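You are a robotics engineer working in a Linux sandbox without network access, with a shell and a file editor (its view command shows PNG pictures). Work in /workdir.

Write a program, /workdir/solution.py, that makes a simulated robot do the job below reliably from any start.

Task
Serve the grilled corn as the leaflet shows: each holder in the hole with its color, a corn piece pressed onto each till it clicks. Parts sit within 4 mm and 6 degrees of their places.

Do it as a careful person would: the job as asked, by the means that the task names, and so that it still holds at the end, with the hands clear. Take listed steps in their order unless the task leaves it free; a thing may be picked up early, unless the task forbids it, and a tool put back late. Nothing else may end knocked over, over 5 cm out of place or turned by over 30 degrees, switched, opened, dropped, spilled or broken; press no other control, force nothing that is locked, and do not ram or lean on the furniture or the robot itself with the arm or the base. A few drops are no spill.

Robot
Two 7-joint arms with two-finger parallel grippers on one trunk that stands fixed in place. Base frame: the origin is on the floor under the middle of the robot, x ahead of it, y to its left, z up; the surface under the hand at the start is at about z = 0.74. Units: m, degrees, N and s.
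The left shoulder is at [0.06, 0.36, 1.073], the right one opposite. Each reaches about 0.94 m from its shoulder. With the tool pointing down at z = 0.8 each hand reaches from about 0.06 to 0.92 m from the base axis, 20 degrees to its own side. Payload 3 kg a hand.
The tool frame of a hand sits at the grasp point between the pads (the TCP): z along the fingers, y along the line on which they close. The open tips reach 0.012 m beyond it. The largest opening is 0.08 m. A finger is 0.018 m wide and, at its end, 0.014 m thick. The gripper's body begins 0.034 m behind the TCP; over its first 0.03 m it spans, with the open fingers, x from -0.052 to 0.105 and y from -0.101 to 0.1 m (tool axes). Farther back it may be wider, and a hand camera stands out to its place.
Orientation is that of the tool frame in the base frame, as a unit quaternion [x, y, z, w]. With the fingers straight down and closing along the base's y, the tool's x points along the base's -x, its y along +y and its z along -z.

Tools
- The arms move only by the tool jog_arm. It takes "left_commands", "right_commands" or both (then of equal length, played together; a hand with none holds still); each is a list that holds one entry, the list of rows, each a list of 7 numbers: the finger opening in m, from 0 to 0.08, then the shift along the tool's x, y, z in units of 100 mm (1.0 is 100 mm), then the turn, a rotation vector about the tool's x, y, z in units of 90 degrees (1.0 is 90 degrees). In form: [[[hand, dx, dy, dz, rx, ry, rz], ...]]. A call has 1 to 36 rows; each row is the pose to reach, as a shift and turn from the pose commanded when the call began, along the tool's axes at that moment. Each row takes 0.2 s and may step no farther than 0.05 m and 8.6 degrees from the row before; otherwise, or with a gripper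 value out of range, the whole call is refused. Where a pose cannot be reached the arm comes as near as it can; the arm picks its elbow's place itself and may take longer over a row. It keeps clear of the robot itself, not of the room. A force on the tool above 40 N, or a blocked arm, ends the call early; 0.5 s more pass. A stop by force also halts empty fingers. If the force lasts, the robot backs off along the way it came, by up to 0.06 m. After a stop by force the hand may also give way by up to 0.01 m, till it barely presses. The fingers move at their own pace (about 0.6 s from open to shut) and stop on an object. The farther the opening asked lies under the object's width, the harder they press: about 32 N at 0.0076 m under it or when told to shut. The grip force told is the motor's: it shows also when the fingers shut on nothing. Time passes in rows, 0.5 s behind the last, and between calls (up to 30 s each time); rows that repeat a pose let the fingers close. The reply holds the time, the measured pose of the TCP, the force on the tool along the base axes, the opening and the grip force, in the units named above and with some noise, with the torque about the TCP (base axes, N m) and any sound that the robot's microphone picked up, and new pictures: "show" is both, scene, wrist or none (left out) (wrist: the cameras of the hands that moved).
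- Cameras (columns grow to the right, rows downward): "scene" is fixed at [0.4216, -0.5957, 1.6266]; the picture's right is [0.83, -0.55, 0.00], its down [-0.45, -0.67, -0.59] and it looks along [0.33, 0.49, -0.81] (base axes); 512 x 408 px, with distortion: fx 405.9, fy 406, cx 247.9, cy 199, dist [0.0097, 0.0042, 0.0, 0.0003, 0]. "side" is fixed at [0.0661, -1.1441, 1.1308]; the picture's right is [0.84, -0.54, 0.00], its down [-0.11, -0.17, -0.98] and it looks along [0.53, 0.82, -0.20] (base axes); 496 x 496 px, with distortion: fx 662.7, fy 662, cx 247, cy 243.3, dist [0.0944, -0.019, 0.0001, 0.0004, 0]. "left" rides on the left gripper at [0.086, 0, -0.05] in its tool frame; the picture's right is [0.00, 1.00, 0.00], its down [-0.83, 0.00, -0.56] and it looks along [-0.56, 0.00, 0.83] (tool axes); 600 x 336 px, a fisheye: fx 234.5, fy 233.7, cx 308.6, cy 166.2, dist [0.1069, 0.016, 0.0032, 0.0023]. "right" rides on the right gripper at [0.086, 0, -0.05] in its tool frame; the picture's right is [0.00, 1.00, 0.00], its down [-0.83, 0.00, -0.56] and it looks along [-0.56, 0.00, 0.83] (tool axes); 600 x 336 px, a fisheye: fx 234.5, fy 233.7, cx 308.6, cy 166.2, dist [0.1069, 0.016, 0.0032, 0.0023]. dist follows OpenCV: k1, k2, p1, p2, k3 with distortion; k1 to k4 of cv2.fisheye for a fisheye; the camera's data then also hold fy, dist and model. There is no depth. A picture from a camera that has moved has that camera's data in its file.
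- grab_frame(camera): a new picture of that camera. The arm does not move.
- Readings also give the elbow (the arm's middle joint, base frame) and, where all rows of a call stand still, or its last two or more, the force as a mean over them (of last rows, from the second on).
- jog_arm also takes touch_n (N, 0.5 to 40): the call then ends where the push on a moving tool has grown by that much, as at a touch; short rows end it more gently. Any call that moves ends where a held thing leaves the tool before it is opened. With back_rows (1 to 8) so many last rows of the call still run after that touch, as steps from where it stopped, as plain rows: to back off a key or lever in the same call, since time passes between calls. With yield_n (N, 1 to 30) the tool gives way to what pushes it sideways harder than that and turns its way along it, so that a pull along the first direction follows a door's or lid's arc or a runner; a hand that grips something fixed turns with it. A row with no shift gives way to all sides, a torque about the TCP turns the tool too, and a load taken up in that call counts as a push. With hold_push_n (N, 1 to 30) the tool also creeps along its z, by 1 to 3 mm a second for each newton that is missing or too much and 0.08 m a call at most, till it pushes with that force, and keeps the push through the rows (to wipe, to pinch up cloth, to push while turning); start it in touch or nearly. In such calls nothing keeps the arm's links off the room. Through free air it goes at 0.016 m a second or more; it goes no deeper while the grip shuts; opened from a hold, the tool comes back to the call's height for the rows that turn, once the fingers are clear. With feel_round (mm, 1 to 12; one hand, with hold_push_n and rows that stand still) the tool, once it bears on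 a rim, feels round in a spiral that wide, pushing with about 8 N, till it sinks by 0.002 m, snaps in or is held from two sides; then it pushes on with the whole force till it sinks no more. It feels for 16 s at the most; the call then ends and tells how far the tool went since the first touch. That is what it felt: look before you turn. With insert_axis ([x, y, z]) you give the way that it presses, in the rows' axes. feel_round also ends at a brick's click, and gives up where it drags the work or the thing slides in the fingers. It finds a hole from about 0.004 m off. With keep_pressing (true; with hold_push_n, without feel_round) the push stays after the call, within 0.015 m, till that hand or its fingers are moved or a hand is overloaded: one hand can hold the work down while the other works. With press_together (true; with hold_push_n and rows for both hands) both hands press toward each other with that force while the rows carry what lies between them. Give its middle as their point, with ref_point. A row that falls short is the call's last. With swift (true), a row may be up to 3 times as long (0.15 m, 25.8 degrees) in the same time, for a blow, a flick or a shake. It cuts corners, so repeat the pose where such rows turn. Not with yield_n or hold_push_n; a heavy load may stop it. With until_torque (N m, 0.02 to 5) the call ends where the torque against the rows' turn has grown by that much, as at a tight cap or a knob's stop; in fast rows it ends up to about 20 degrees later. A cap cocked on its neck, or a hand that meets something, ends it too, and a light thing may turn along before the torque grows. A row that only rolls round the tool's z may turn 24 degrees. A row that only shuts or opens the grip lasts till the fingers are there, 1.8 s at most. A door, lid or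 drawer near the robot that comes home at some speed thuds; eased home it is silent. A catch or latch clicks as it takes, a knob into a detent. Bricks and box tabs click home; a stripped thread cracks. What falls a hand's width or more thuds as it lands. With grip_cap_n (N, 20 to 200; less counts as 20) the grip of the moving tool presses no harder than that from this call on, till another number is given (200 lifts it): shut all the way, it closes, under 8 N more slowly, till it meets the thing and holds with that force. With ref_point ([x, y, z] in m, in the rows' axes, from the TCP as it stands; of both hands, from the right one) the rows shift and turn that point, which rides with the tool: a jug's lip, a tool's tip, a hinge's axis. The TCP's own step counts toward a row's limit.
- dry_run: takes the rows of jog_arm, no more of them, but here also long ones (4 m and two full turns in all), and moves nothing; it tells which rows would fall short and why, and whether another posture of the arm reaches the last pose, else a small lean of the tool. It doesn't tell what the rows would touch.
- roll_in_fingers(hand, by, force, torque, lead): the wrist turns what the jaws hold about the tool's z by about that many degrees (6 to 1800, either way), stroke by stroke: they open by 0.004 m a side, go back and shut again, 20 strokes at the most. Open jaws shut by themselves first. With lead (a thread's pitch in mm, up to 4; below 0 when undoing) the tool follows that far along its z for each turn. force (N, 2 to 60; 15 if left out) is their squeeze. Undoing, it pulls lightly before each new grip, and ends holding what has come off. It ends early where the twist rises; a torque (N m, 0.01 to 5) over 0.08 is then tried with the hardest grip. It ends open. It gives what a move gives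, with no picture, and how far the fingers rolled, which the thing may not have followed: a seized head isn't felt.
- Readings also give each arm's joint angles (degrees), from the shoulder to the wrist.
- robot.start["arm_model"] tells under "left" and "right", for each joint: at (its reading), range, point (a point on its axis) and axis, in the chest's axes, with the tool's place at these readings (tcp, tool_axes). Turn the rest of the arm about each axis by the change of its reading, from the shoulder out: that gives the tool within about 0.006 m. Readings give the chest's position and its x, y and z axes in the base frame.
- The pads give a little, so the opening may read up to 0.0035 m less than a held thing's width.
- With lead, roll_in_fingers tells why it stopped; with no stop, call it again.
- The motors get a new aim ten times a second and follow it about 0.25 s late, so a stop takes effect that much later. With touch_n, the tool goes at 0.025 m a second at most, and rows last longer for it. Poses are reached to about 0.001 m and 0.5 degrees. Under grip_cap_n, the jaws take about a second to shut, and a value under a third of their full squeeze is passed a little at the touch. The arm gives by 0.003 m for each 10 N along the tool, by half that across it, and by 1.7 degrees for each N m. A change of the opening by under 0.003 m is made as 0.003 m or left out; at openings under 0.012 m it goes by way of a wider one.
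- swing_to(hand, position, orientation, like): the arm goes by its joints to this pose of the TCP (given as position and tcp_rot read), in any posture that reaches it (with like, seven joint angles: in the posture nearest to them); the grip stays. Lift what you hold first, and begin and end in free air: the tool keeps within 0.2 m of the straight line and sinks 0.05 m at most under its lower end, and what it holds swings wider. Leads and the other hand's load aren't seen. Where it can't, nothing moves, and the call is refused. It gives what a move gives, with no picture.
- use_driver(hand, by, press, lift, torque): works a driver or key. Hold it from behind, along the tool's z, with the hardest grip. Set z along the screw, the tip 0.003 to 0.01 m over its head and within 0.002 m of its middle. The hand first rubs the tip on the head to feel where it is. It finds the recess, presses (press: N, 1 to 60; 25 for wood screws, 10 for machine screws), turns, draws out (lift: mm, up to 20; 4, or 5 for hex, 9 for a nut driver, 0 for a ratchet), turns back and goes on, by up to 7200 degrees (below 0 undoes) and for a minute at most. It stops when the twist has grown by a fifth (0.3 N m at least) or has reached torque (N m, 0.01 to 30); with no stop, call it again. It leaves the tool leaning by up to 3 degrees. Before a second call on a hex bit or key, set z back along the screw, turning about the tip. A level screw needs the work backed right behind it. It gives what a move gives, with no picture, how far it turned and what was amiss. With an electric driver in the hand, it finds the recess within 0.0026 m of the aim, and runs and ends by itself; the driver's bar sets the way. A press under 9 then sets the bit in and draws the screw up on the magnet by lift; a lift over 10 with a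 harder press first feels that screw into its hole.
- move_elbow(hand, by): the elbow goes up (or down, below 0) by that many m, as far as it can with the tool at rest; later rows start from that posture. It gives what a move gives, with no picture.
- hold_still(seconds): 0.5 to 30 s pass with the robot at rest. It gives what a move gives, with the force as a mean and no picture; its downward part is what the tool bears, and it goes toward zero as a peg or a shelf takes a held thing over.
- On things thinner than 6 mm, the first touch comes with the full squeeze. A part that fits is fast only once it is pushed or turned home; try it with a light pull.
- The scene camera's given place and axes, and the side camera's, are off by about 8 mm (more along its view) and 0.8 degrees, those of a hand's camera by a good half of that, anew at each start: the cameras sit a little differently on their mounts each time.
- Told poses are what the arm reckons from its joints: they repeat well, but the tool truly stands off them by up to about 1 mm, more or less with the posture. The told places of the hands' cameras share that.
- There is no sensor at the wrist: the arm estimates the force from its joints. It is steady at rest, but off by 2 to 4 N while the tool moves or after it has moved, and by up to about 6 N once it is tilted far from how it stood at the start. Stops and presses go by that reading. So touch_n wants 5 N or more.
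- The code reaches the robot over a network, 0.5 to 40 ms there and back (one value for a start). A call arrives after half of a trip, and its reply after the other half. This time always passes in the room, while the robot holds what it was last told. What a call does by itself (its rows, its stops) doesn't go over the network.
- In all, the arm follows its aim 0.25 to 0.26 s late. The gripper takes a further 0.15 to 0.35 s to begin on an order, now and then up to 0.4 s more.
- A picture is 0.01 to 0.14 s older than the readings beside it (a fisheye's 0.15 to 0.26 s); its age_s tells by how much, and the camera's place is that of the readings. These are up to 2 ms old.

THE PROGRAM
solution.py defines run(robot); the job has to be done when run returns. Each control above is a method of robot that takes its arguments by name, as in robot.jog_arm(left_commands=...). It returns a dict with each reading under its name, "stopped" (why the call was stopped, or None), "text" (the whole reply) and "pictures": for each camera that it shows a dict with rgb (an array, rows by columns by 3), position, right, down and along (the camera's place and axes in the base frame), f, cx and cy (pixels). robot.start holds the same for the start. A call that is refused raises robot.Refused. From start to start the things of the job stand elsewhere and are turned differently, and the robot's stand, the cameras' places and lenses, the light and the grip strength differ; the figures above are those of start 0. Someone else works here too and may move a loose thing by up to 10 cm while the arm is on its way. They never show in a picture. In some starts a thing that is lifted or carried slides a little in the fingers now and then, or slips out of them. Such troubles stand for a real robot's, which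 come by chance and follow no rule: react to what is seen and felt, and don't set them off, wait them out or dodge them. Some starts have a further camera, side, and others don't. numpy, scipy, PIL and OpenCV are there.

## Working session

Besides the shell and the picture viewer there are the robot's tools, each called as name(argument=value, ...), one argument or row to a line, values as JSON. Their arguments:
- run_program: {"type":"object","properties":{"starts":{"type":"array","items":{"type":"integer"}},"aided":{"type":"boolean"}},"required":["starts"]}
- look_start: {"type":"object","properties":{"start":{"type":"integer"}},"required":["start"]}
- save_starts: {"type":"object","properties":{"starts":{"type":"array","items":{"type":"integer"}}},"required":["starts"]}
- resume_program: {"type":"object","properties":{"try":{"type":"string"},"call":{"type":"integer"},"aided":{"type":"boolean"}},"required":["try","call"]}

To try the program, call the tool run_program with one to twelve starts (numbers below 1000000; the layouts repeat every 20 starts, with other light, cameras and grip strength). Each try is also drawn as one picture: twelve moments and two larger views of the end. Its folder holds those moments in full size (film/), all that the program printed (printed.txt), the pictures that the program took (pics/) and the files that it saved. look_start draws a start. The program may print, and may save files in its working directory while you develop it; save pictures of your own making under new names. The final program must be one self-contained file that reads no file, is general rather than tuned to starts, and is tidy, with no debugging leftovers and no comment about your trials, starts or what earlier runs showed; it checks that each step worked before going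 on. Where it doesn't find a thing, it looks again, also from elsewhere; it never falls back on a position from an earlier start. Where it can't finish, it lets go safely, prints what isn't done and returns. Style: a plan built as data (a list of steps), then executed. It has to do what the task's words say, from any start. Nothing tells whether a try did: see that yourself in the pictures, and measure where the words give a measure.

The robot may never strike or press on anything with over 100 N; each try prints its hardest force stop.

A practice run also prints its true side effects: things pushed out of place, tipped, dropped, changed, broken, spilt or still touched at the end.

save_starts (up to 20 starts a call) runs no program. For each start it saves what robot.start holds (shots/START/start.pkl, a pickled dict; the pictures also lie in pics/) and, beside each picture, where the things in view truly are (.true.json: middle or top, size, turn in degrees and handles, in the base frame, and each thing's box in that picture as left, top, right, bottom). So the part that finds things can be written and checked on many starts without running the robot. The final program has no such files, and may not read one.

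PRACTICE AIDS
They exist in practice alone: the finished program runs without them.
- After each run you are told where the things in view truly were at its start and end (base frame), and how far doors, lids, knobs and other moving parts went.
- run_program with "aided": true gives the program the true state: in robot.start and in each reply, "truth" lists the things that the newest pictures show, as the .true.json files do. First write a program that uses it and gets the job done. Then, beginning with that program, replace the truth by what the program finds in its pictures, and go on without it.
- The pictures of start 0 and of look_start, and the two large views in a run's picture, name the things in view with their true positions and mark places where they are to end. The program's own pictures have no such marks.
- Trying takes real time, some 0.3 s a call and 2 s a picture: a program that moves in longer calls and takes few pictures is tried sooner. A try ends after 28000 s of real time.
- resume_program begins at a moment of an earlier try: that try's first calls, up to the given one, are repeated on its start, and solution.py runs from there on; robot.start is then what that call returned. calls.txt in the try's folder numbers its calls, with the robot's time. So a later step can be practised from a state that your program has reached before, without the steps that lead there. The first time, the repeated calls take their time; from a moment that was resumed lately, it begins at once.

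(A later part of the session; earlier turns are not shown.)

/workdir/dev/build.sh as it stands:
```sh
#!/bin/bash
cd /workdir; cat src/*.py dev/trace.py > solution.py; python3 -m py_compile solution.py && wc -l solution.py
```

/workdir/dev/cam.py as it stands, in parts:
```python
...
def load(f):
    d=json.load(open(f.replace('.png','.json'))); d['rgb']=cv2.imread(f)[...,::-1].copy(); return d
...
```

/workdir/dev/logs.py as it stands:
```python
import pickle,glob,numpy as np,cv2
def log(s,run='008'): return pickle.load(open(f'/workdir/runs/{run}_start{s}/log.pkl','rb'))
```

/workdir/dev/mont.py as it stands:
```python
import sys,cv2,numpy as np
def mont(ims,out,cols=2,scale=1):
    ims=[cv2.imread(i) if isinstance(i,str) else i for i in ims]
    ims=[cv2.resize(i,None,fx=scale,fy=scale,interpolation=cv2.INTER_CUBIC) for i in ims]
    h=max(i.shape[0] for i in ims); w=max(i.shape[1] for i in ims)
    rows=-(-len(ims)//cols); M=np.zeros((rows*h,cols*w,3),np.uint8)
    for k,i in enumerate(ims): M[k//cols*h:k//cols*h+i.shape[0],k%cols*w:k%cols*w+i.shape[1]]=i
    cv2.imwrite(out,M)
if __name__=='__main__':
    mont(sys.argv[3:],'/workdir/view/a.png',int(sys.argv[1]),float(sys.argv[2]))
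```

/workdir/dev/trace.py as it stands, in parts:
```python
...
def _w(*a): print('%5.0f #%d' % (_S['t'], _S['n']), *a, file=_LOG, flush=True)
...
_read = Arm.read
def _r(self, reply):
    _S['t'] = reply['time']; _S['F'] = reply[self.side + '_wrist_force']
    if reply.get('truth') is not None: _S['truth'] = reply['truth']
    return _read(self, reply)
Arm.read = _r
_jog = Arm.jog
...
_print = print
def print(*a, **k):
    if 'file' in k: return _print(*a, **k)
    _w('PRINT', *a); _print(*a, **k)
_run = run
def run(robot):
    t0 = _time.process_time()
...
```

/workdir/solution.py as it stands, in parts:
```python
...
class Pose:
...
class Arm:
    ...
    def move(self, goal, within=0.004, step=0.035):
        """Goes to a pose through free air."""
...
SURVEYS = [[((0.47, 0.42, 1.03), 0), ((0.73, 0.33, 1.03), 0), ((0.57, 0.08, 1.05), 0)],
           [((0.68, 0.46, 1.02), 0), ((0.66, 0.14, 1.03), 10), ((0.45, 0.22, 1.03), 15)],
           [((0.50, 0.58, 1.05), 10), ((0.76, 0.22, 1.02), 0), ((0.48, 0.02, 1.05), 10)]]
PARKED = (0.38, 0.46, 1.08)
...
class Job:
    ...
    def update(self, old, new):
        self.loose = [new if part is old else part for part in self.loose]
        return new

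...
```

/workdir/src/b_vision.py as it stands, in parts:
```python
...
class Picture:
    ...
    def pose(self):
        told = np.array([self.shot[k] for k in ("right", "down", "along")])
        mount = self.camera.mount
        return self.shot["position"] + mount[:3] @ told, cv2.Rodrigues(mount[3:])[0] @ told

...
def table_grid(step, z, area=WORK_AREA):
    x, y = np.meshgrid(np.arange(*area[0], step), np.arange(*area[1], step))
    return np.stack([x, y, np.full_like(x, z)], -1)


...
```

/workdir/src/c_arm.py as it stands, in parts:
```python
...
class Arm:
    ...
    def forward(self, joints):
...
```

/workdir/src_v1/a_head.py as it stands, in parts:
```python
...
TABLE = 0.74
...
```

run_program(
  starts=[4,18,26,28],
  aided=true,
)

```text
start 4: the program ran to its end; ended at 215 s after 157 calls; force stops 0; side effects: holder green is still touched; picture: runs/011_start4/film.png
truly, at the start (base frame, m): corn stand middle [0.681, -0.203, 0.763], turned 15.0 degrees; red corn holder middle [0.643, 0.272, 0.801], turned -79.0 degrees; white corn holder middle [0.784, 0.177, 0.801], turned -79.0 degrees; blue corn holder middle [0.666, 0.154, 0.801], turned -79.0 degrees; green corn holder middle [0.761, 0.295, 0.801], turned -79.0 degrees; purple corn holder middle [0.713, 0.224, 0.801], turned -79.0 degrees; grilled corn piece middle [0.784, -0.374, 0.78], turned 90.0 degrees; grilled corn piece middle [0.784, -0.506, 0.78], turned 90.0 degrees; grilled corn piece middle [0.718, -0.44, 0.78], turned 90.0 degrees; grilled corn piece middle [0.652, -0.374, 0.78], turned 90.0 degrees; grilled corn piece middle [0.522, -0.505, 0.764], turned 55.0 degrees; brown prep tray middle [0.718, -0.44, 0.745], turned -90.0 degrees; black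 prep tray middle [0.713, 0.224, 0.752], turned -79.0 degrees
truly, at the end (base frame, m): corn stand middle [0.681, -0.203, 0.763], turned 15.0 degrees; red corn holder middle [0.643, 0.272, 0.801], turned -79.0 degrees; white corn holder middle [0.784, 0.177, 0.801], turned -79.0 degrees; blue corn holder middle [0.666, 0.154, 0.801], turned -79.0 degrees; green corn holder middle [0.71, 0.173, 0.952], turned -85.0 degrees; purple corn holder middle [0.713, 0.224, 0.801], turned -79.0 degrees; grilled corn piece middle [0.784, -0.374, 0.78], turned 90.0 degrees; grilled corn piece middle [0.784, -0.506, 0.78], turned 90.0 degrees; grilled corn piece middle [0.718, -0.44, 0.78], turned 90.0 degrees; grilled corn piece middle [0.652, -0.374, 0.78], turned 90.0 degrees; grilled corn piece middle [0.522, -0.505, 0.764], turned 55.0 degrees; black prep tray middle [0.713, 0.224, 0.752], turned -79.0 degrees; corn leaflet middle [0.964, -0.132, 0.873], turned -90.0 degrees
truly, parts that move: pink mailer right front ear turns from 90 (shut) to 0 (open) degrees: -0 at the start, -0 to -0 on the way, -0 at the end; pink mailer front wall turns from 90 (shut) to 0 (open) degrees: 0 at the start, 0 to 0 on the way, 0 at the end
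rt of a pose
look again: the left arm falls short of a pose
look again: the left arm falls short of a pose
put back: the left arm was stopped: stopped in row 10 (left hand): the arm was blocked (forearm on something outside); the commanded pose is now the measured one
let go: the left arm was stopped: stopped in row 2 (left hand): the arm was blocked (forearm on something outside); the commanded pose is now the measured one
put back: the left arm was stopped: stopped in row 2 (left hand): the arm was blocked (forearm on something outside); the commanded pose is now the measured one
look again: the left arm falls short of a pose
look again: the left arm falls short of a pose
look again: the left arm falls short of a pose
look again: the left arm falls short of a pose
look again: the left arm falls short of a pose
look again: the left arm falls short of a pose
put back: the left arm was stopped: stopped in row 10 (left hand): the arm was blocked (forearm on something outside); the commanded pose is now the measured one
let go: the left arm was stopped: stopped in row 2 (left hand): the arm was blocked (forearm on something outside); the commanded pose is now the measured one
put back: the left arm was stopped: stopped in row 2 (left hand): the arm was blocked (forearm on something outside); the commanded pose is now the measured one
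look again: the left arm falls short of a pose
look again: the left arm falls short of a pose
look again: the left arm falls short of a pose
look again: the left arm falls short of a pose
look again: the left arm falls short of a pose
look again: the left arm falls short of a pose
put back: the left arm was stopped: stopped in row 10 (left hand): the arm was blocked (forearm on something outside); the commanded pose is now the measured one
let go: the left arm was stopped: stopped in row 2 (left hand): the arm was blocked (forearm on something outside); the commanded pose is now the measured one
clear hands: the left arm was stopped: stopped in row 2 (left hand): the arm was blocked (forearm on something outside); the commanded pose is now the measured one
Not done: the red holder is not in its hole; the white holder is not in its hole; the blue holder is not in its hole; the green holder is not in its hole; the purple holder is not in its hole; no corn piece is on the red holder; no corn piece is on the white holder; no corn piece is on the blue holder; no corn piece is on the green holder; no corn piece is on the purple holder

start 18: the program ran to its end; ended at 533 s after 311 calls; force stops 0; side effects: none; picture: runs/011_start18/film.png
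truly, at the start (base frame, m): corn stand middle [0.673, 0.02, 0.763], turned 37.0 degrees; red corn holder middle [0.627, 0.415, 0.801], turned -66.0 degrees; white corn holder middle [0.785, 0.353, 0.801], turned -66.0 degrees; blue corn holder middle [0.676, 0.305, 0.801], turned -66.0 degrees; green corn holder middle [0.737, 0.463, 0.801], turned -66.0 degrees; purple corn holder middle [0.706, 0.384, 0.801], turned -66.0 degrees; grilled corn piece middle [0.77, -0.195, 0.78], turned 95.0 degrees; grilled corn piece middle [0.78, -0.326, 0.78], turned 95.0 degrees; grilled corn piece middle [0.709, -0.266, 0.78], turned 95.0 degrees; grilled corn piece middle [0.638, -0.205, 0.78], turned 95.0 degrees; grilled corn piece middle [0.642, -0.301, 0.768], turned -100.0 degrees; brown prep tray middle [0.709, -0.266, 0.745], turned -85.0 degrees; black prep tray middle [0.706, 0.384, 0.752], turned -66.0 degrees; napkin middle [0.676, -0.584, 0.757], its own corners [[0.654, -0.585, 0.74], [0.609, -0.657, 0.741], [0.703, -0.586, 0.741], [0.711, -0.46, 0.743]], 23% lying open
truly, at the end (base frame, m): corn stand middle [0.673, 0.02, 0.763], turned 37.0 degrees; red corn holder middle [0.562, -0.032, 0.812], turned -110.0 degrees; white corn holder middle [0.64, -0.036, 0.812], turned -101.0 degrees; blue corn holder middle [0.658, 0.04, 0.812], turned -105.0 degrees; green corn holder middle [0.736, 0.036, 0.812], turned -100.0 degrees; purple corn holder middle [0.755, 0.112, 0.812], turned -118.0 degrees; grilled corn piece middle [0.755, 0.112, 0.865], turned -170.0 degrees; grilled corn piece middle [0.64, -0.036, 0.865], turned 121.0 degrees; grilled corn piece middle [0.658, 0.04, 0.865], turned 120.0 degrees; grilled corn piece middle [0.736, 0.036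, 0.865], turned 83.0 degrees; grilled corn piece middle [0.562, -0.032, 0.865], turned 38.0 degrees
deliver: the part is not seen at its place
deliver: the corn piece missed the spike
The corn is served.

start 26: the program ran to its end; ended at 883 s after 415 calls; force stops 0; side effects: none; picture: runs/011_start26/film.png
truly, at the start (base frame, m): corn stand middle [0.61, -0.005, 0.763], turned 83.0 degrees; red corn holder middle [0.579, 0.347, 0.801], turned -85.0 degrees; white corn holder middle [0.709, 0.238, 0.801], turned -85.0 degrees; blue corn holder middle [0.59, 0.227, 0.801], turned -85.0 degrees; green corn holder middle [0.698, 0.358, 0.801], turned -85.0 degrees; purple corn holder middle [0.644, 0.293, 0.801], turned -85.0 degrees; grilled corn piece middle [0.702, -0.249, 0.78], turned 98.0 degrees; grilled corn piece middle [0.721, -0.379, 0.78], turned 98.0 degrees; grilled corn piece middle [0.646, -0.323, 0.78], turned 98.0 degrees; grilled corn piece middle [0.572, -0.268, 0.78], turned 98.0 degrees; grilled corn piece middle [0.613, -0.4, 0.768], turned 54.0 degrees; black prep tray middle [0.644, 0.293, 0.752], turned -85.0 degrees; brown prep tray middle [0.646, -0.323, 0.745], turned -82.0 degrees; corn leaflet middle [0.911, -0.003, 0.873], turned -91.0 degrees
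truly, at the end (base frame, m): corn stand middle [0.61, -0.005, 0.763], turned 83.0 degrees; red corn holder middle [0.58, 0.348, 0.801], turned -83.0 degrees; white corn holder middle [0.627, -0.068, 0.812], turned -112.0 degrees; blue corn holder middle [0.585, -0.002, 0.812], turned -90.0 degrees; green corn holder middle [0.643, 0.051, 0.812], turned -113.0 degrees; purple corn holder middle [0.601, 0.117, 0.812], turned -103.0 degrees; grilled corn piece middle [0.702, -0.249, 0.78], turned 98.0 degrees; grilled corn piece middle [0.721, -0.379, 0.78], turned 98.0 degrees; grilled corn piece middle [0.646, -0.323, 0.78], turned 98.0 degrees; grilled corn piece middle [0.572, -0.268, 0.78], turned 98.0 degrees; grilled corn piece middle [0.613, -0.4, 0.768], turned 54.0 degrees; black prep tray middle [0.644, 0.293, 0.752], turned -85.0 degrees; napkin middle [0.626, -0.634, 0.757], its own corners [[0.604, -0.635, 0.74], [0.558, -0.707, 0.741], [0.653, -0.636, 0.741], [0.661, -0.51, 0.743]], 23% lying open
t hand): the arm was blocked; the commanded pose is now the measured one
look again: the left arm was stopped: stopped in row 16 (left hand): the arm was blocked (forearm on something outside); the commanded pose is now the measured one
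look again: the left arm was stopped: stopped in row 14 (left hand): the arm was blocked; the commanded pose is now the measured one
look again: the left arm was stopped: stopped in row 2 (left hand): the arm was blocked (forearm on something outside); the commanded pose is now the measured one
look again: the left arm was stopped: stopped in row 7 (left hand): the arm was blocked (forearm on something outside); the commanded pose is now the measured one
look again: the left arm was stopped: stopped in row 16 (left hand): the arm was blocked (forearm on something outside); the commanded pose is now the measured one
look again: the left arm was stopped: stopped in row 14 (left hand): the arm was blocked; the commanded pose is now the measured one
fetch: the left arm was stopped: stopped in row 2 (left hand): the arm was blocked (forearm on something outside); the commanded pose is now the measured one
look again: the left arm was stopped: stopped in row 2 (left hand): the arm was blocked; the commanded pose is now the measured one
look again: the left arm was stopped: stopped in row 2 (left hand): the arm was blocked; the commanded pose is now the measured one
look again: the left arm was stopped: stopped in row 2 (left hand): the arm was blocked (forearm on something outside); the commanded pose is now the measured one
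look again: the left arm was stopped: stopped in row 2 (left hand): the arm was blocked (forearm on something outside); the commanded pose is now the measured one
look again: the left arm was stopped: stopped in row 1 (left hand): the arm was blocked (forearm on something outside); the commanded pose is now the measured one
look again: the left arm was stopped: stopped in row 1 (left hand): the arm was blocked (forearm on something outside); the commanded pose is now the measured one
clear hands: the left arm was stopped: stopped in row 2 (left hand): the arm was blocked (forearm on something outside); the commanded pose is now the measured one
Not done: the red holder is not in its hole; the white holder is not in its hole; no corn piece is on the red holder; no corn piece is on the white holder; no corn piece is on the blue holder; no corn piece is on the green holder; no corn piece is on the purple holder

start 28: the program ran to its end; ended at 801 s after 353 calls; force stops 0; side effects: none; picture: runs/011_start28/film.png
truly, at the start (base frame, m): corn stand middle [0.622, -0.022, 0.763], turned 106.0 degrees; red corn holder middle [0.607, 0.374, 0.801], turned -94.0 degrees; white corn holder middle [0.719, 0.246, 0.801], turned -94.0 degrees; blue corn holder middle [0.599, 0.255, 0.801], turned -94.0 degrees; green corn holder middle [0.727, 0.366, 0.801], turned -94.0 degrees; purple corn holder middle [0.663, 0.31, 0.801], turned -94.0 degrees; grilled corn piece middle [0.734, -0.274, 0.78], turned 90.0 degrees; grilled corn piece middle [0.734, -0.406, 0.78], turned 90.0 degrees; grilled corn piece middle [0.668, -0.34, 0.78], turned 90.0 degrees; grilled corn piece middle [0.602, -0.274, 0.78], turned 90.0 degrees; grilled corn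 piece middle [0.493, -0.335, 0.764], turned -100.0 degrees; brown prep tray middle [0.668, -0.34, 0.745], turned -90.0 degrees; black prep tray middle [0.663, 0.31, 0.752], turned -94.0 degrees
truly, at the end (base frame, m): corn stand middle [0.622, -0.022, 0.763], turned 106.0 degrees; red corn holder middle [0.63, -0.144, 0.812], turned -137.0 degrees; white corn holder middle [0.662, -0.073, 0.812], turned -135.0 degrees; blue corn holder middle [0.599, 0.254, 0.801], turned -94.0 degrees; green corn holder middle [0.727, 0.366, 0.801], turned -94.0 degrees; purple corn holder middle [0.565, 0.087, 0.812], turned -118.0 degrees; grilled corn piece middle [0.734, -0.274, 0.78], turned 90.0 degrees; grilled corn piece middle [0.734, -0.406, 0.78], turned 90.0 degrees; grilled corn piece middle [0.668, -0.34, 0.78], turned 90.0 degrees; grilled corn piece middle [0.602, -0.274, 0.78], turned 90.0 degrees; grilled corn piece middle [0.493, -0.335, 0.764], turned -100.0 degrees; black prep tray middle [0.663, 0.31, 0.752], turned -94.0 degrees; napkin middle [0.626, -0.634, 0.757], its own corners [[0.604, -0.635, 0.74], [0.558, -0.707, 0.741], [0.653, -0.636, 0.741], [0.661, -0.51, 0.743]], 23% lying open
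d: stopped in row 11 (left hand): the arm was blocked; the commanded pose is now the measured one
look again: the left arm was stopped: stopped in row 7 (left hand): the arm was blocked; the commanded pose is now the measured one
look again: the left arm was stopped: stopped in row 16 (left hand): the arm was blocked (forearm on something outside); the commanded pose is now the measured one
look again: the left arm was stopped: stopped in row 14 (left hand): the arm was blocked; the commanded pose is now the measured one
look again: the left arm was stopped: stopped in row 6 (left hand): the arm was blocked; the commanded pose is now the measured one
look again: the left arm was stopped: stopped in row 2 (left hand): the arm was blocked; the commanded pose is now the measured one
look again: the left arm was stopped: stopped in row 16 (left hand): the arm was blocked (forearm on something outside); the commanded pose is now the measured one
fetch: the left arm was stopped: stopped in row 2 (left hand): the arm was blocked; the commanded pose is now the measured one
look again: the left arm was stopped: stopped in row 2 (left hand): the arm was blocked; the commanded pose is now the measured one
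look again: the left arm was stopped: stopped in row 1 (left hand): the arm was blocked (forearm on something outside); the commanded pose is now the measured one
look again: the left arm was stopped: stopped in row 2 (left hand): the arm was blocked (forearm on something outside); the commanded pose is now the measured one
look again: the left arm was stopped: stopped in row 1 (left hand): the arm was blocked (forearm on something outside); the commanded pose is now the measured one
look again: the left arm was stopped: stopped in row 2 (left hand): the arm was blocked (forearm on something outside); the commanded pose is now the measured one
look again: the left arm was stopped: stopped in row 2 (left hand): the arm was blocked (forearm on something outside); the commanded pose is now the measured one
clear hands: the left arm was stopped: stopped in row 2 (left hand): the arm was blocked (forearm on something outside); the commanded pose is now the measured one
Not done: the white holder is not in its hole; the blue holder is not in its hole; the green holder is not in its hole; no corn piece is on the red holder; no corn piece is on the white holder; no corn piece is on the blue holder; no corn piece is on the green holder; no corn piece is on the purple holder
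```

```bash
cd /workdir; for s in 4 26 28; do echo == $s; n=$(grep -n -m1 -E '!!|PRINT' runs/011_start$s/trace.txt | cut -d: -f1); sed -n "$((n-4)),$((n+5))p" runs/011_start$s/trace.txt | cut -c1-230; done; head -c 600 runs/011_start4/calls.txt
```

```text
== 4
            corn@[ 719.7 -443.1  778. ] sc 0.57 err [ 1.7 -3.1 -2. ] tilt 0/0
   64 #37 TRANSFER left green lean -42 pick yaw -35 pitch -42 -> green [ 745.1 -212.1  812.4] 
   92 #42   sight green@[762.  293.3 801. ] sc 0.95 err [ 1.  -1.7  0. ] tilt 0/0 shift [ 0.8 -1.6  0. ]
   98 #46   there green@[762.5 292.5 801. ] sc 0.91 err [ 1.5 -2.5  0. ] tilt 0/0 [ 0.6 -0.8  0. ]
  106 #52 PRINT deliver: the left arm falls short of a pose
  108 #55 PRINT look again: the left arm falls short of a pose
  110 #58 PRINT look again: the left arm falls short of a pose
  113 #61 PRINT look again: the left arm falls short of a pose
  115 #64 PRINT look again: the left arm falls short of a pose
  117 #67 PRINT look again: the left arm falls short of a pose
== 26
  108 #58   held white@[626.4 -68.8 896.8] sc 0.91 err [ 0.4 -0.8 -0.2] tilt 0/1 dfoot [ 1.1 -0.4  0.1] dlean -0.7 w 0.0043 yaw -37
  108 #58   mark white@[626.9 -68.5 787.2] sc 1.00 err [-0.6 -0.9  0.2] shift [-0.2 -0.1  0. ]
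  114 #62   insert [ 0.5  0.2 -0.3] [0.3, -0.3, 1.1] ()
  117 #65   seated white@[626.6 -68.7 812.2] sc 0.79 err [-0.4 -0.7  0.2] tilt 0/0 shift [-0.5 -0.3  0. ] 0.80
  117 #65 PRINT deliver: the part is not seen at its place
  132 #72   seated white@[627.3 -68.7 812.2] sc 0.86 err [ 0.3 -0.7  0.2] tilt 0/0 shift [ 0.6 -0.2  0. ] 0.92
  155 #85 again [610.   -5.7 787.2] 82.3 
            corn@[ 614.4 -400.9  765.5] L52 sc 0.72 err [ 1.4 -0.9 -2.5] tilt 90/90 
            red@[579.4 346.7 801. ] sc 0.75 err [ 0.4 -0.3  0. ] tilt 0/0 
            white@[ 684.9 -552.7  753.5] L132 sc 0.73 err [  57.9 -484.7  -58.5] tilt 0/85 
== 28
  127 #71   held white@[661.5 -72.1 895.9] sc 0.83 err [ 2.5 -2.1 -2.1] tilt 0/1 dfoot [ 2.  -0.   2.4] dlean -1.1 w 0.0043 yaw -51
  127 #71   mark white@[662.8 -73.2 787.1] sc 1.00 err [ 0.2 -0.4  0.1] shift [ 0.9 -0.   0. ]
  132 #75   insert [ 0.9 -0.9 -2.1] [-1.4, -1.1, 1.3] ()
  136 #78   seated white@[662.9 -73.5 812.1] sc 0.82 err [ 0.9 -0.5  0.1] tilt 0/0 shift [ 1.  -0.3  0. ] 0.83
  136 #78 PRINT deliver: the part is not seen at its place
  151 #86   seated white@[662.1 -73.5 812.1] sc 0.88 err [ 0.1 -0.5  0.1] tilt 0/0 shift [0.3 0.1 0. ] 0.93
  174 #99 again [621.6 -22.5 787.1] 105.6 
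            corn@[ 602.1 -274.9  778. ] sc 0.88 err [ 0.1 -0.9 -2. ] tilt 0/0 
            corn@[ 492.4 -334.1  765.5] L80 sc 0.84 err [-0.6  0.9  1.5] tilt 90/90 
            corn@[ 734.3 -275.1  778. ] sc 0.83 err [ 0.3 -1.1 -2. ] tilt 0/0 
1 1.3 s jog_arm
2 2.6 s jog_arm
3 3.4 s jog_arm
4 6.3 s jog_arm
5 7.0 s jog_arm
6 9.3 s jog_arm
7 10.1 s jog_arm
8 10.8 s jog_arm
9 13.2 s jog_arm
10 13.9 s jog_arm
11 20.7 s jog_arm
12 21.4 s jog_arm
13 23.9 s jog_arm
14 24.6 s jog_arm
15 25.9 s jog_arm
16 26.7 s jog_arm
17 27.9 s jog_arm
18 28.7 s jog_arm
19 31.1 s jog_arm
20 31.8 s jog_arm
21 39.2 s jog_arm
22 40.5 s jog_arm
23 41.3 s jog_arm
24 43.5 s jog_arm
25 44.2 s jog_arm
26 46.6 s jog_arm
27 47.3 s jog_arm
28 52.8 s jog_arm
29 53.5 s jog_arm
30 55.9 s jog_arm
31 56.6 s jog_arm
32 57.8 s jog_arm
33 58.5 s jog_arm
34 59.8 s jog_arm
35 
```

View /workdir/runs/011_start4/film.png

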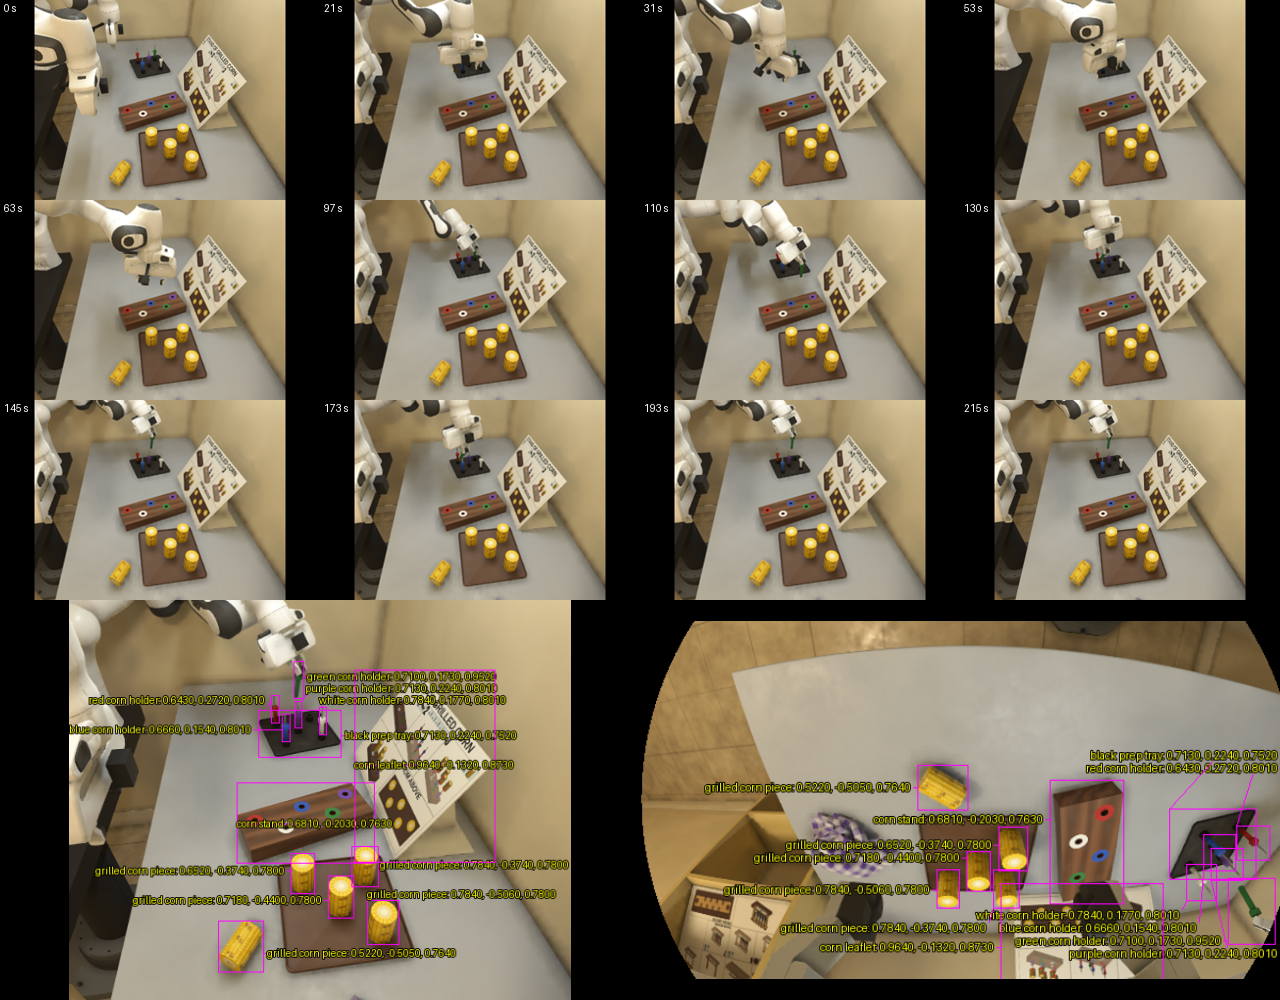

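```bash
cd /workdir; for s in 26 28; do echo == $s; n=$(grep -n -m1 -E 'blocked|falls' runs/011_start$s/trace.txt | cut -d: -f1); sed -n "$((n-7)),$((n+3))p" runs/011_start$s/trace.txt | cut -c1-250; done; ls runs/011_start26/film; python3 -c "
import pickle,numpy as np
s=pickle.load(open('shots/6/start.pkl','rb'))
for k in ('left','right'): print(s['arm_model'][k]['range'], s['arm_model'][k]['at'])"
```

```text
== 26
            corn@[ 614.4 -400.9  765.5] L52 sc 0.72 err [ 1.4 -0.9 -2.5] tilt 90/90 
            red@[579.7 345.3 801. ] sc 0.90 err [ 0.7 -1.7  0. ] tilt 0/0 
            white@[ 648.3 -623.2  753.5] L91 sc 0.78 err [  21.3 -555.2  -58.5] tilt 0/85 
            blue@[589.9 226.3 801. ] sc 0.94 err [-0.1 -0.7  0. ] tilt 0/0 
            green@[700.9 358.8 801. ] sc 0.70 err [2.9 0.8 0. ] tilt 0/0 
            purple@[644.5 291.2 801. ] sc 0.88 err [ 0.5 -1.8  0. ] tilt 0/0
  428 #160 PRINT fetch: no way was found to the white hole
  461 #161    !! [] stopped in row 12 (left hand): the arm was blocked; the commanded pose is now the measured one [ 405.6  351.2 1074.9]
  461 #161 PRINT look again: the left arm was stopped: stopped in row 12 (left hand): the arm was blocked; the commanded pose is now the measured one
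  461 #161 TRANSFER left red lean 0 pick yaw -2 pitch 0 -> red [ 569.3 -121.4  812.2] 
  465 #164   sight red@[578.9 346.8 801. ] sc 0.78 err [-0.1 -0.2  0. ] tilt 0/0 shift [-0.8  1.5  0. ]
== 28
            corn@[ 734.6 -407.9  778. ] sc 0.70 err [ 0.6 -1.9 -2. ] tilt 0/0 
            white@[ 686.  -553.8  753.5] L131 sc 0.76 err [  24.  -480.8  -58.5] tilt 0/85 
            blue@[599.1 254.  801. ] sc 0.93 err [0.1 0.  0. ] tilt 0/0 
            green@[727.8 365.3 801. ] sc 0.95 err [ 0.8 -0.7  0. ] tilt 0/0 
            purple@[663.5 309.7 801. ] sc 0.94 err [ 0.5 -0.3  0. ] tilt 0/0
  376 #155 PRINT fetch: no way was found to the white hole
  416 #160   seated white@[662.6 -73.5 812.1] sc 0.90 err [ 0.6 -0.5  0.1] tilt 0/0 shift [ 0.5 -0.4  0. ] 0.94
  435 #169    !! [] stopped in row 3 (left hand): the arm was blocked (forearm on something outside); the commanded pose is now the measured one [ 402.6  481.9 1074.1]
  435 #169 PRINT look again: the left arm was stopped: stopped in row 3 (left hand): the arm was blocked (forearm on something outside); the commanded pose is now the measured one
  444 #174   seated white@[662.4 -73.4 812.1] sc 0.89 err [ 0.4 -0.4  0.1] tilt 0/0 shift [ 0.4 -0.3  0. ] 0.93
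  462 #182    !! [] stopped in row 3 (left hand): the arm was blocked; the commanded pose is now the measured one [ 406.   448.4 1065.2]
00_0s.png
01_26s.png
02_52s.png
03_92s.png
04_123s.png
05_154s.png
06_222s.png
07_327s.png
08_461s.png
09_598s.png
10_742s.png
11_883s.png
[[-164.0, 164.0], [-99.0, 99.0], [-164.0, 164.0], [6.0, 174.0], [-164.0, 164.0], [-33.0, 179.0], [-209.0, 119.0]] [14.56, -10.44, 5.73, 134.65, 1.2, 55.77, 19.43]
[[-164.0, 164.0], [-99.0, 99.0], [-164.0, 164.0], [6.0, 174.0], [-164.0, 164.0], [-33.0, 179.0], [-209.0, 119.0]] [6.33, -7.62, 5.44, 131.12, 0.92, 56.45, 11.27]
```

View /workdir/runs/011_start26/film.png

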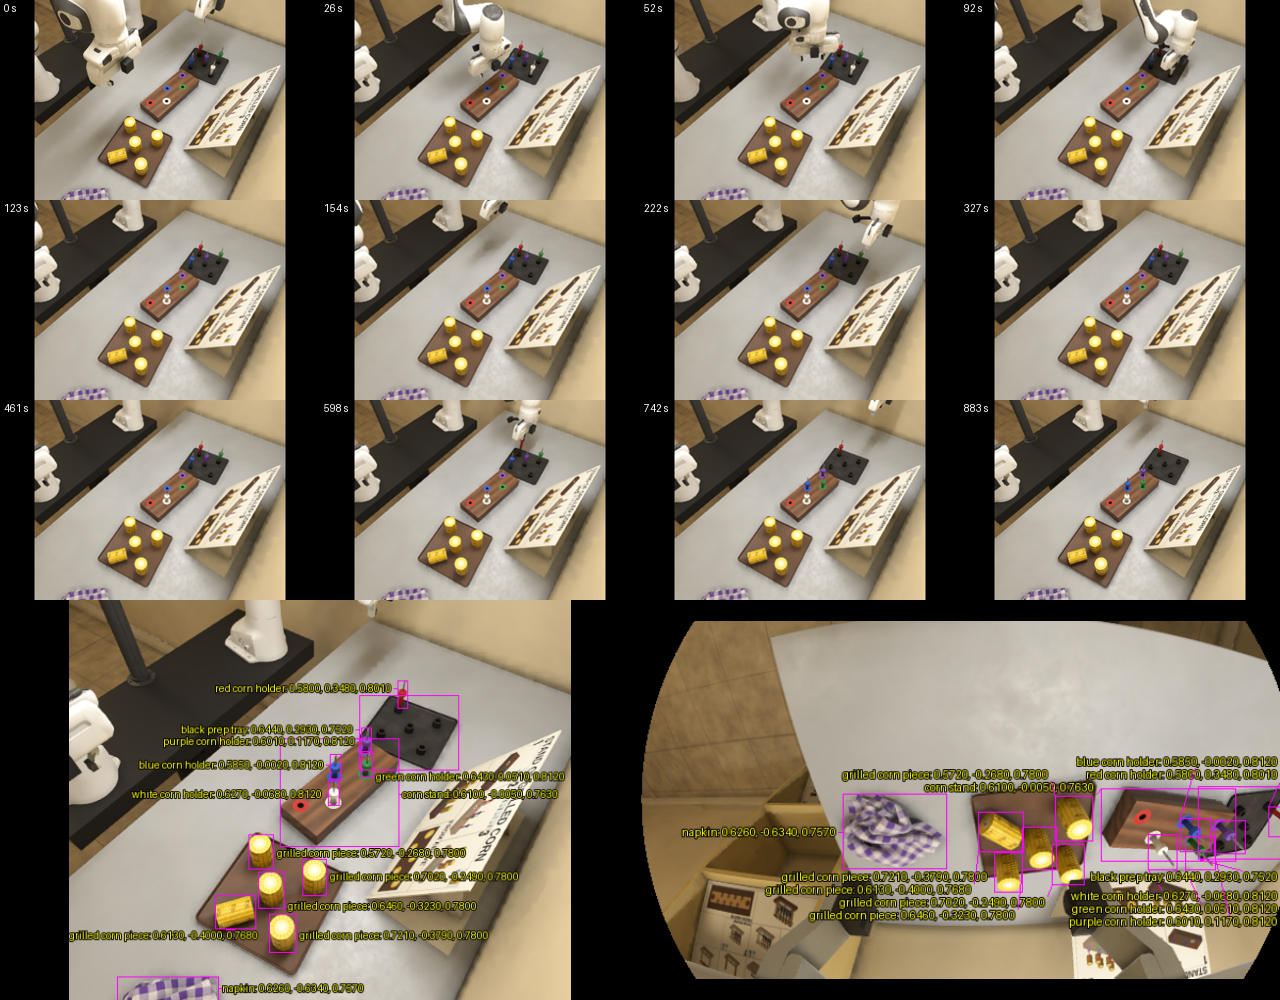

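```bash
cd /workdir; cat > dev/x1.py <<'E'

def run(robot):
    job = Job(robot); arm = job.arms[0]; last = {}
    rd = arm.read
    def read(r): last.update(r); return rd(r)
    arm.read = read
    def show(tag): print(tag, np.round(arm.tcp, 2), np.round(last['left_joint angles']).astype(int), np.round(last['left_elbow'], 2))
    park = Pose(np.array(PARKED), 0.0)
    try:
        for i in range(3):
            for yaw in (-55, 25):
                arm.move(Pose(np.array([0.57, 0.0, 1.02]), yaw))
            for place, pitch in SURVEYS[i]:
                arm.move(Pose(np.array(place), 0.0, pitch))
            arm.move(park); show('park')
    except Trouble as e: print(e)
    t = last['time']
    arm.read(robot.move_elbow(hand='left', by=0.3)); show('elbow'); print(last['time'] - t, last['text'][:300])
    arm.move(Pose(np.array([0.7, 0.1, 1.02]), -20)); show('out')
    arm.read(robot.move_elbow(hand='left', by=0.3)); show('elbow'); print(last['text'][:200])
    arm.move(park); show('park'); t = last['time']
    arm.read(robot.swing_to(hand='left', position=list(PARKED), orientation=[0, 1, 0, 0], like=[-17, -30, 0, 145, 0, 65, -17])); show('swing'); print(last['time'] - t, last['text'][:300])
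E
cat src/*.py dev/x1.py > solution.py
```

```text
(no output)
```

run_program(
  starts=[26],
  aided=true,
)

```text
start 26: the program ran to its end; ended at 62 s after 23 calls; force stops 0; side effects: none; picture: runs/012_start26/film.png
truly, at the start (base frame, m): corn stand middle [0.61, -0.005, 0.763], turned 83.0 degrees; red corn holder middle [0.579, 0.347, 0.801], turned -85.0 degrees; white corn holder middle [0.709, 0.238, 0.801], turned -85.0 degrees; blue corn holder middle [0.59, 0.227, 0.801], turned -85.0 degrees; green corn holder middle [0.698, 0.358, 0.801], turned -85.0 degrees; purple corn holder middle [0.644, 0.293, 0.801], turned -85.0 degrees; grilled corn piece middle [0.702, -0.249, 0.78], turned 98.0 degrees; grilled corn piece middle [0.721, -0.379, 0.78], turned 98.0 degrees; grilled corn piece middle [0.646, -0.323, 0.78], turned 98.0 degrees; grilled corn piece middle [0.572, -0.268, 0.78], turned 98.0 degrees; grilled corn piece middle [0.613, -0.4, 0.768], turned 54.0 degrees; black prep tray middle [0.644, 0.293, 0.752], turned -85.0 degrees; brown prep tray middle [0.646, -0.323, 0.745], turned -82.0 degrees; corn leaflet middle [0.911, -0.003, 0.873], turned -91.0 degrees
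truly, at the end (base frame, m): corn stand middle [0.61, -0.005, 0.763], turned 83.0 degrees; red corn holder middle [0.579, 0.347, 0.801], turned -85.0 degrees; white corn holder middle [0.709, 0.238, 0.801], turned -85.0 degrees; blue corn holder middle [0.59, 0.227, 0.801], turned -85.0 degrees; green corn holder middle [0.698, 0.358, 0.801], turned -85.0 degrees; purple corn holder middle [0.644, 0.293, 0.801], turned -85.0 degrees; grilled corn piece middle [0.702, -0.249, 0.78], turned 98.0 degrees; grilled corn piece middle [0.721, -0.379, 0.78], turned 98.0 degrees; grilled corn piece middle [0.646, -0.323, 0.78], turned 98.0 degrees; grilled corn piece middle [0.572, -0.268, 0.78], turned 98.0 degrees; grilled corn piece middle [0.613, -0.4, 0.768], turned 54.0 degrees; brown prep tray middle [0.646, -0.323, 0.745], turned -82.0 degrees
park [0.38 0.46 1.08] [  8 -43 -23 154 -16  68  -3] [-0.09  0.41  1.36]
park [0.38 0.46 1.08] [ 16 -45 -30 152 -22  70   2] [-0.09  0.45  1.35]
park [0.38 0.46 1.08] [ 35 -56 -44 151 -36  78  15] [-0.09  0.54  1.3 ]
elbow [0.38 0.46 1.08] [ -4 -40 -12 153  -8  66 -10] [-0.08  0.37  1.37]
1.7000000000000028 time: 53.2
left_position: [0.3814, 0.4602, 1.0801]
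left_tcp_rot: [0.0, 1.0, 0.001, -0.002]
left_wrist_force: [0.0, -0.7, 0.1]
left_torque: [-0.07, -0.08, 0.1]
left_width: 0.0801
left_grasp_force: 0.0
left_joint angles: [-4.1, -39.8, -11.9, 153.2, -8.4, 66.4, -9.9]
left_elbow: [-0.0809, 0.367, 1.367]
out [0.7  0.1  1.02] [17 28  6 87 -3 65  4] [0.27 0.29 1.32]
elbow [0.7  0.1  1.02] [17 28  6 88 -3 65  4] [0.27 0.29 1.32]
time: 57.3
left_position: [0.6986, 0.0995, 1.0206]
left_tcp_rot: [0.175, 0.985, -0.003, 0.0]
left_wrist_force: [-0.7, 0.0, 0.3]
left_torque: [0.01, -0.01, 0.04]
left_width: 0.0801
left_grasp_force: 0.
park [0.38 0.46 1.08] [ -5 -40 -11 154  -8  66 -10] [-0.08  0.37  1.37]
swing [0.38 0.46 1.08] [-17 -40   0 154   0  66 -17] [-0.07  0.32  1.37]
1.1000000000000014 time: 61.7
left_position: [0.3802, 0.4596, 1.0801]
left_tcp_rot: [0.002, 1.0, 0.002, 0.0]
left_wrist_force: [-1.0, -1.1, 0.2]
left_torque: [0.02, -0.09, -0.01]
left_width: 0.0801
left_grasp_force: 0.1
left_joint angles: [-17.3, -39.5, 0.1, 153.7, -0.2, 65.7, -17.3]
left_elbow: [-0.0708, 0.319, 1.369
```

```bash
cd /workdir; python3 - <<'E'
s=open('dev/trace.py').read()
s=s.replace('''    return _read(self, reply)
Arm.read''','''    out = _read(self, reply)
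    print(_S['n'], self.side[0], (self.tcp * 1000).round().astype(int), 'y%.0f p%.0f' % (self.pose.yaw, self.pose.pitch), np.round(reply[self.side + '_joint angles']).astype(int), (np.array(reply[self.side + '_elbow']) * 100).round().astype(int), file=_JL, flush=True)
    return out
_JL = open('joints.txt', 'w')
Arm.read''')
s=s.replace("    _w('PRINT', *a); _print(*a, **k)","    _w('PRINT', *a); _print(*a, **k)\n    if any(w in str(a) for w in _ABORT): raise RuntimeError('abort')\n_ABORT = ('blocked', 'falls short')")
open('dev/trace.py','w').write(s)
E
dev/build.sh
```

```text
1374 solution.py
```

run_program(
  starts=[4],
  aided=true,
)

```text
start 4: the program crashed; ended at 110 s after 51 calls; force stops 0; side effects: holder green is still touched; picture: runs/013_start4/film.png
truly, at the start (base frame, m): corn stand middle [0.681, -0.203, 0.763], turned 15.0 degrees; red corn holder middle [0.643, 0.272, 0.801], turned -79.0 degrees; white corn holder middle [0.784, 0.177, 0.801], turned -79.0 degrees; blue corn holder middle [0.666, 0.154, 0.801], turned -79.0 degrees; green corn holder middle [0.761, 0.295, 0.801], turned -79.0 degrees; purple corn holder middle [0.713, 0.224, 0.801], turned -79.0 degrees; grilled corn piece middle [0.784, -0.374, 0.78], turned 90.0 degrees; grilled corn piece middle [0.784, -0.506, 0.78], turned 90.0 degrees; grilled corn piece middle [0.718, -0.44, 0.78], turned 90.0 degrees; grilled corn piece middle [0.652, -0.374, 0.78], turned 90.0 degrees; grilled corn piece middle [0.522, -0.505, 0.764], turned 55.0 degrees; brown prep tray middle [0.718, -0.44, 0.745], turned -90.0 degrees; black prep tray middle [0.713, 0.224, 0.752], turned -79.0 degrees
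truly, at the end (base frame, m): corn stand middle [0.681, -0.203, 0.763], turned 15.0 degrees; red corn holder middle [0.643, 0.272, 0.801], turned -79.0 degrees; white corn holder middle [0.784, 0.177, 0.801], turned -79.0 degrees; blue corn holder middle [0.666, 0.154, 0.801], turned -79.0 degrees; green corn holder middle [0.746, -0.101, 0.935], turned -83.0 degrees; purple corn holder middle [0.713, 0.224, 0.801], turned -79.0 degrees; grilled corn piece middle [0.784, -0.374, 0.78], turned 90.0 degrees; grilled corn piece middle [0.784, -0.506, 0.78], turned 90.0 degrees; grilled corn piece middle [0.718, -0.44, 0.78], turned 90.0 degrees; grilled corn piece middle [0.652, -0.374, 0.78], turned 90.0 degrees; grilled corn piece middle [0.522, -0.505, 0.764], turned 55.0 degrees; corn leaflet middle [0.964, -0.132, 0.873], turned -90.0 degrees; black prep tray middle [0.713, 0.224, 0.752], turned -79.0 degrees; brown prep tray middle [0.718, -0.44, 0.745], turned -90.0 degrees
truly, parts that move: pink mailer right front ear turns from 90 (shut) to 0 (open) degrees: -0 at the start, -0 to -0 on the way, -0 at the end; pink mailer front wall turns from 90 (shut) to 0 (open) degrees: 0 at the start, 0 to 0 on the way, 0 at the end
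deliver: the left arm falls short of a pose
Traceback (most recent call last):
  File "solution.py", line 1239, in attempt
    action(*arguments)
    ~~~~~~^^^^^^^^^^^^
  File "solution.py", line 1138, in deliver
    self.travel(arm, option[1].raised(0.085 if hole else 0.05))
    ~~~~~~~~~~~^^^^^^^^^^^^^^^^^^^^^^^^^^^^^^^^^^^^^^^^^^^^^^^^
  File "solution.py", line 902, in travel
    self.fly(arm, goal)
    ~~~~~~~~^^^^^^^^^^^
  File "solution.py", line 921, in fly
    arm.move(goal.at_height(height))
    ~~~~~~~~^^^^^^^^^^^^^^^^^^^^^^^^
  File "solution.py", line 692, in move
    raise Trouble(f"the {self.side} arm falls short of a pose")
<run_path>.Trouble: the left arm falls short of a pose

During handling of the above exception, another exception occurred:

Traceback (most recent call last):
  File "solution.py", line 1367, in run
    try: _run(robot)
         ~~~~^^^^^^^
  File "solution.py", line 1302, in run
    job.attempt(action, *arguments)
    ~~~~~~~~~~~^^^^^^^^^^^^^^^^^^^^
  File "solution.py", line 1239, in attempt
    action(*arguments)
    ~~~~~~^^^^^^^^^^^^
  File "solution.py", line 1269, in fill
    worked = self.attempt(self.deliver if self.load.troubles < 2 else self.put_back)
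  File "solution.py", line 1242, in attempt
    print(f"{action.__name__.replace('_', ' ')}: {trouble}")
    ~~~~~^^^^^^^^^^^^^^^^^^^^^^^^^^^^^^^^^^^^^^^^^^^^^^^^^^^
  File "solution.py", line 1362, in print
    if any(w in str(a) for w in _ABORT): raise RuntimeError('abort')
                                         ^^^^^^^^^^^^^^^^^^^^^^^^^^^
RuntimeError: abort
```

```bash
cd /workdir; d=$(ls -d runs/*_start4 | tail -1); awk 'NR>2' $d/joints.txt | uniq -f1 | tr -s ' '
```

```text
1 r [ 465 -373 1080] y0 p0 [ -3 -25 1 143 0 62 -2] [ 0 -36 139]
2 r [ 381 -460 1079] y0 p-0 [ -9 -40 -8 154 -5 66 -13] [ -8 -35 137]
3 l [ 523 28 1030] y0 p0 [ 29 6 7 117 -1 57 36] [ 16 30 138]
4 l [ 469 420 1030] y-0 p-0 [ 8 -21 -16 146 -7 54 -3] [ 2 39 140]
5 l [ 470 420 1030] y0 p0 [ 8 -21 -16 146 -7 54 -3] [ 2 39 140]
6 l [ 730 330 1031] y0 p0 [ 12 24 -11 92 5 65 0] [ 26 33 133]
7 l [ 730 330 1030] y0 p0 [ 12 24 -11 92 5 64 0] [ 26 33 133]
8 l [ 730 330 1050] y0 p0 [ 12 23 -11 91 4 67 0] [ 26 34 133]
9 l [ 570 80 1050] y0 p-0 [ 29 7 0 113 0 60 29] [ 16 30 138]
10 l [ 570 80 1050] y0 p0 [ 29 7 0 113 0 60 29] [ 16 30 138]
11 l [ 653 -142 971] y-86 p0 [ 35 51 10 56 -8 74 -43] [ 30 18 121]
12 l [ 652 -142 971] y-86 p0 [ 35 51 10 56 -8 74 -42] [ 30 18 121]
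13 l [ 601 -156 980] y-31 p-18 [44 32 0 92 -6 38 17] [ 23 20 130]
15 l [ 638 -174 919] y-21 p0 [42 57 0 52 0 71 22] [ 29 15 118]
16 l [ 638 -174 920] y-21 p0 [43 57 0 53 0 71 22] [ 29 15 118]
17 l [ 594 -109 980] y-11 p18 [38 48 2 58 7 90 27] [ 29 18 123]
18 l [ 594 -109 980] y-11 p18 [38 48 2 58 7 90 27] [ 29 18 122]
19 l [ 614 -193 970] y44 p0 [49 54 -8 51 7 76 86] [ 27 14 119]
21 l [ 378 460 1078] y0 p-0 [ 22 -49 -35 153 -27 72 7] [-10 48 133]
22 r [ 470 -420 1030] y-0 p0 [ -5 -20 -4 146 -2 54 -7] [ 3 -36 140]
23 r [ 470 -420 1030] y0 p0 [ -5 -20 -4 146 -2 54 -7] [ 3 -36 140]
24 r [ 730 -330 1030] y0 p0 [ 1 24 1 92 -1 64 3] [ 26 -35 133]
25 r [ 730 -330 1029] y0 p0 [ 1 23 1 93 -1 64 3] [ 26 -35 133]
26 r [ 571 -80 1050] y-0 p-0 [ 18 7 12 113 -2 60 30] [ 17 -31 138]
27 r [ 571 -80 1050] y0 p0 [ 18 7 12 113 -2 60 30] [ 17 -31 138]
28 r [ 658 -168 970] y-58 p0 [ 16 20 2 107 -1 53 76] [ 24 -31 134]
30 r [ 581 -197 980] y-3 p-18 [ 14 1 4 138 -15 25 33] [ 14 -33 139]
31 r [ 580 -197 980] y-3 p-18 [ 14 1 4 138 -15 25 34] [ 14 -33 139]
32 r [ 660 -204 920] y7 p0 [ 10 23 5 111 -2 47 9] [ 25 -32 133]
33 r [ 660 -205 919] y7 p0 [ 10 23 5 111 -2 46 9] [ 25 -32 133]
34 r [ 709 -193 981] y17 p18 [11 39 6 72 -4 87 0] [ 32 -30 127]
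35 r [ 709 -193 980] y17 p18 [11 39 6 72 -4 87 0] [ 32 -30 127]
36 r [ 668 -240 970] y72 p0 [ -2 19 14 110 -6 52 -57] [ 24 -34 135]
38 l [ 378 459 1079] y0 p-0 [ 22 -49 -35 153 -27 72 7] [-10 48 133]
39 r [ 381 -461 1079] y0 p-0 [-20 -39 2 154 2 66 -19] [ -7 -31 137]
40 l [722 322 914] y-35 p-42 [ 129 -41 -128 124 -13 -1 -37] [ 26 51 128]
41 l [722 322 886] y-35 p-42 [ 132 -44 -132 123 -14 -4 -38] [ 28 51 126]
43 l [735 313 872] y-35 p-42 [ 136 -46 -135 120 -14 -5 -38] [ 29 50 125]
44 l [761 293 834] y-35 p-42 [ 144 -52 -140 112 -14 -6 -38] [ 33 48 122]
45 l [761 293 834] y-35 p-42 [ 144 -52 -140 112 -14 -6 -38] [ 32 48 122]
47 l [761 293 874] y-35 p-42 [ 142 -47 -137 114 -13 -2 -36] [ 31 48 124]
48 l [761 294 967] y-35 p-42 [ 134 -38 -128 116 -11 6 -34] [ 27 48 129]
49 l [ 747 -101 968] y-39 p-42 [ 164 -91 -89 81 -112 54 32] [ 39 37 107]
50 l [ 746 -101 968] y-39 p-42 [ 164 -91 -89 81 -112 54 32] [ 39 37 107]
```

```bash
cd /workdir/dev; cat > t8.py <<'E'
from ev import *
class R: start=pickle.load(open('../shots/4/start.pkl','rb'))
arm=Arm(R,'left')
for a,b in (([22,-49,-35,153,-27,72,7],[-17,-40,0,154,0,66,-17]),([35,51,10,56,-8,74,-43],[42,50,0,56,0,74,-43]),([8,-21,-16,146,-7,54,-3],[-8,-20,0,146,0,54,-8]),([134,-38,-128,116,-11,6,-34],[-5,27,0,116,-40,10,-10])):
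    a,b=np.array(a,float),np.array(b,float)
    P=np.array([arm.forward(a+(b-a)*s)[0] for s in np.linspace(0,1,11)]); line=P[0]+(P[-1]-P[0])*np.linspace(0,1,11)[:,None]
    print(((P-line)[5]*1000).round(),((P[-1]-P[0])*1000).round())
# table extents from the scene cameras
import json
for s in (0,4,6,8,12,16,18):
    S=pickle.load(open(f'../shots/{s}/start.pkl','rb')); c=S['pictures']['scene']
    g=table_grid(.005,TABLE,((0.1,1.2),(-.9,1.0))); loc=(g-c['position'])@np.array([c[k] for k in('right','down','along')]).T
    u=(loc[...,:2]/loc[...,2:]*c['f']+[c['cx'],c['cy']]).astype(np.float32)
    im=cv2.remap(c['rgb'],u,None,cv2.INTER_LINEAR)[::-1,:,::-1].copy()
    for y in (.5,.6,.7,.8): r=int((1.0-y)/.005); im[r,::4]=(0,0,255)
    globals().setdefault('ims',[]).append(im[:200])
mont(ims,'../view/a.png',4,1.5)
E
python3 t8.py
```

```text
[-5. -0. 14.] [ 2. -6.  2.]
[-0.  0. -1.] [-13. -15.   8.]
[-0.  0.  2.] [-0. -3. -1.]
[-14.   4. 340.] [-22.  91. -57.]
```

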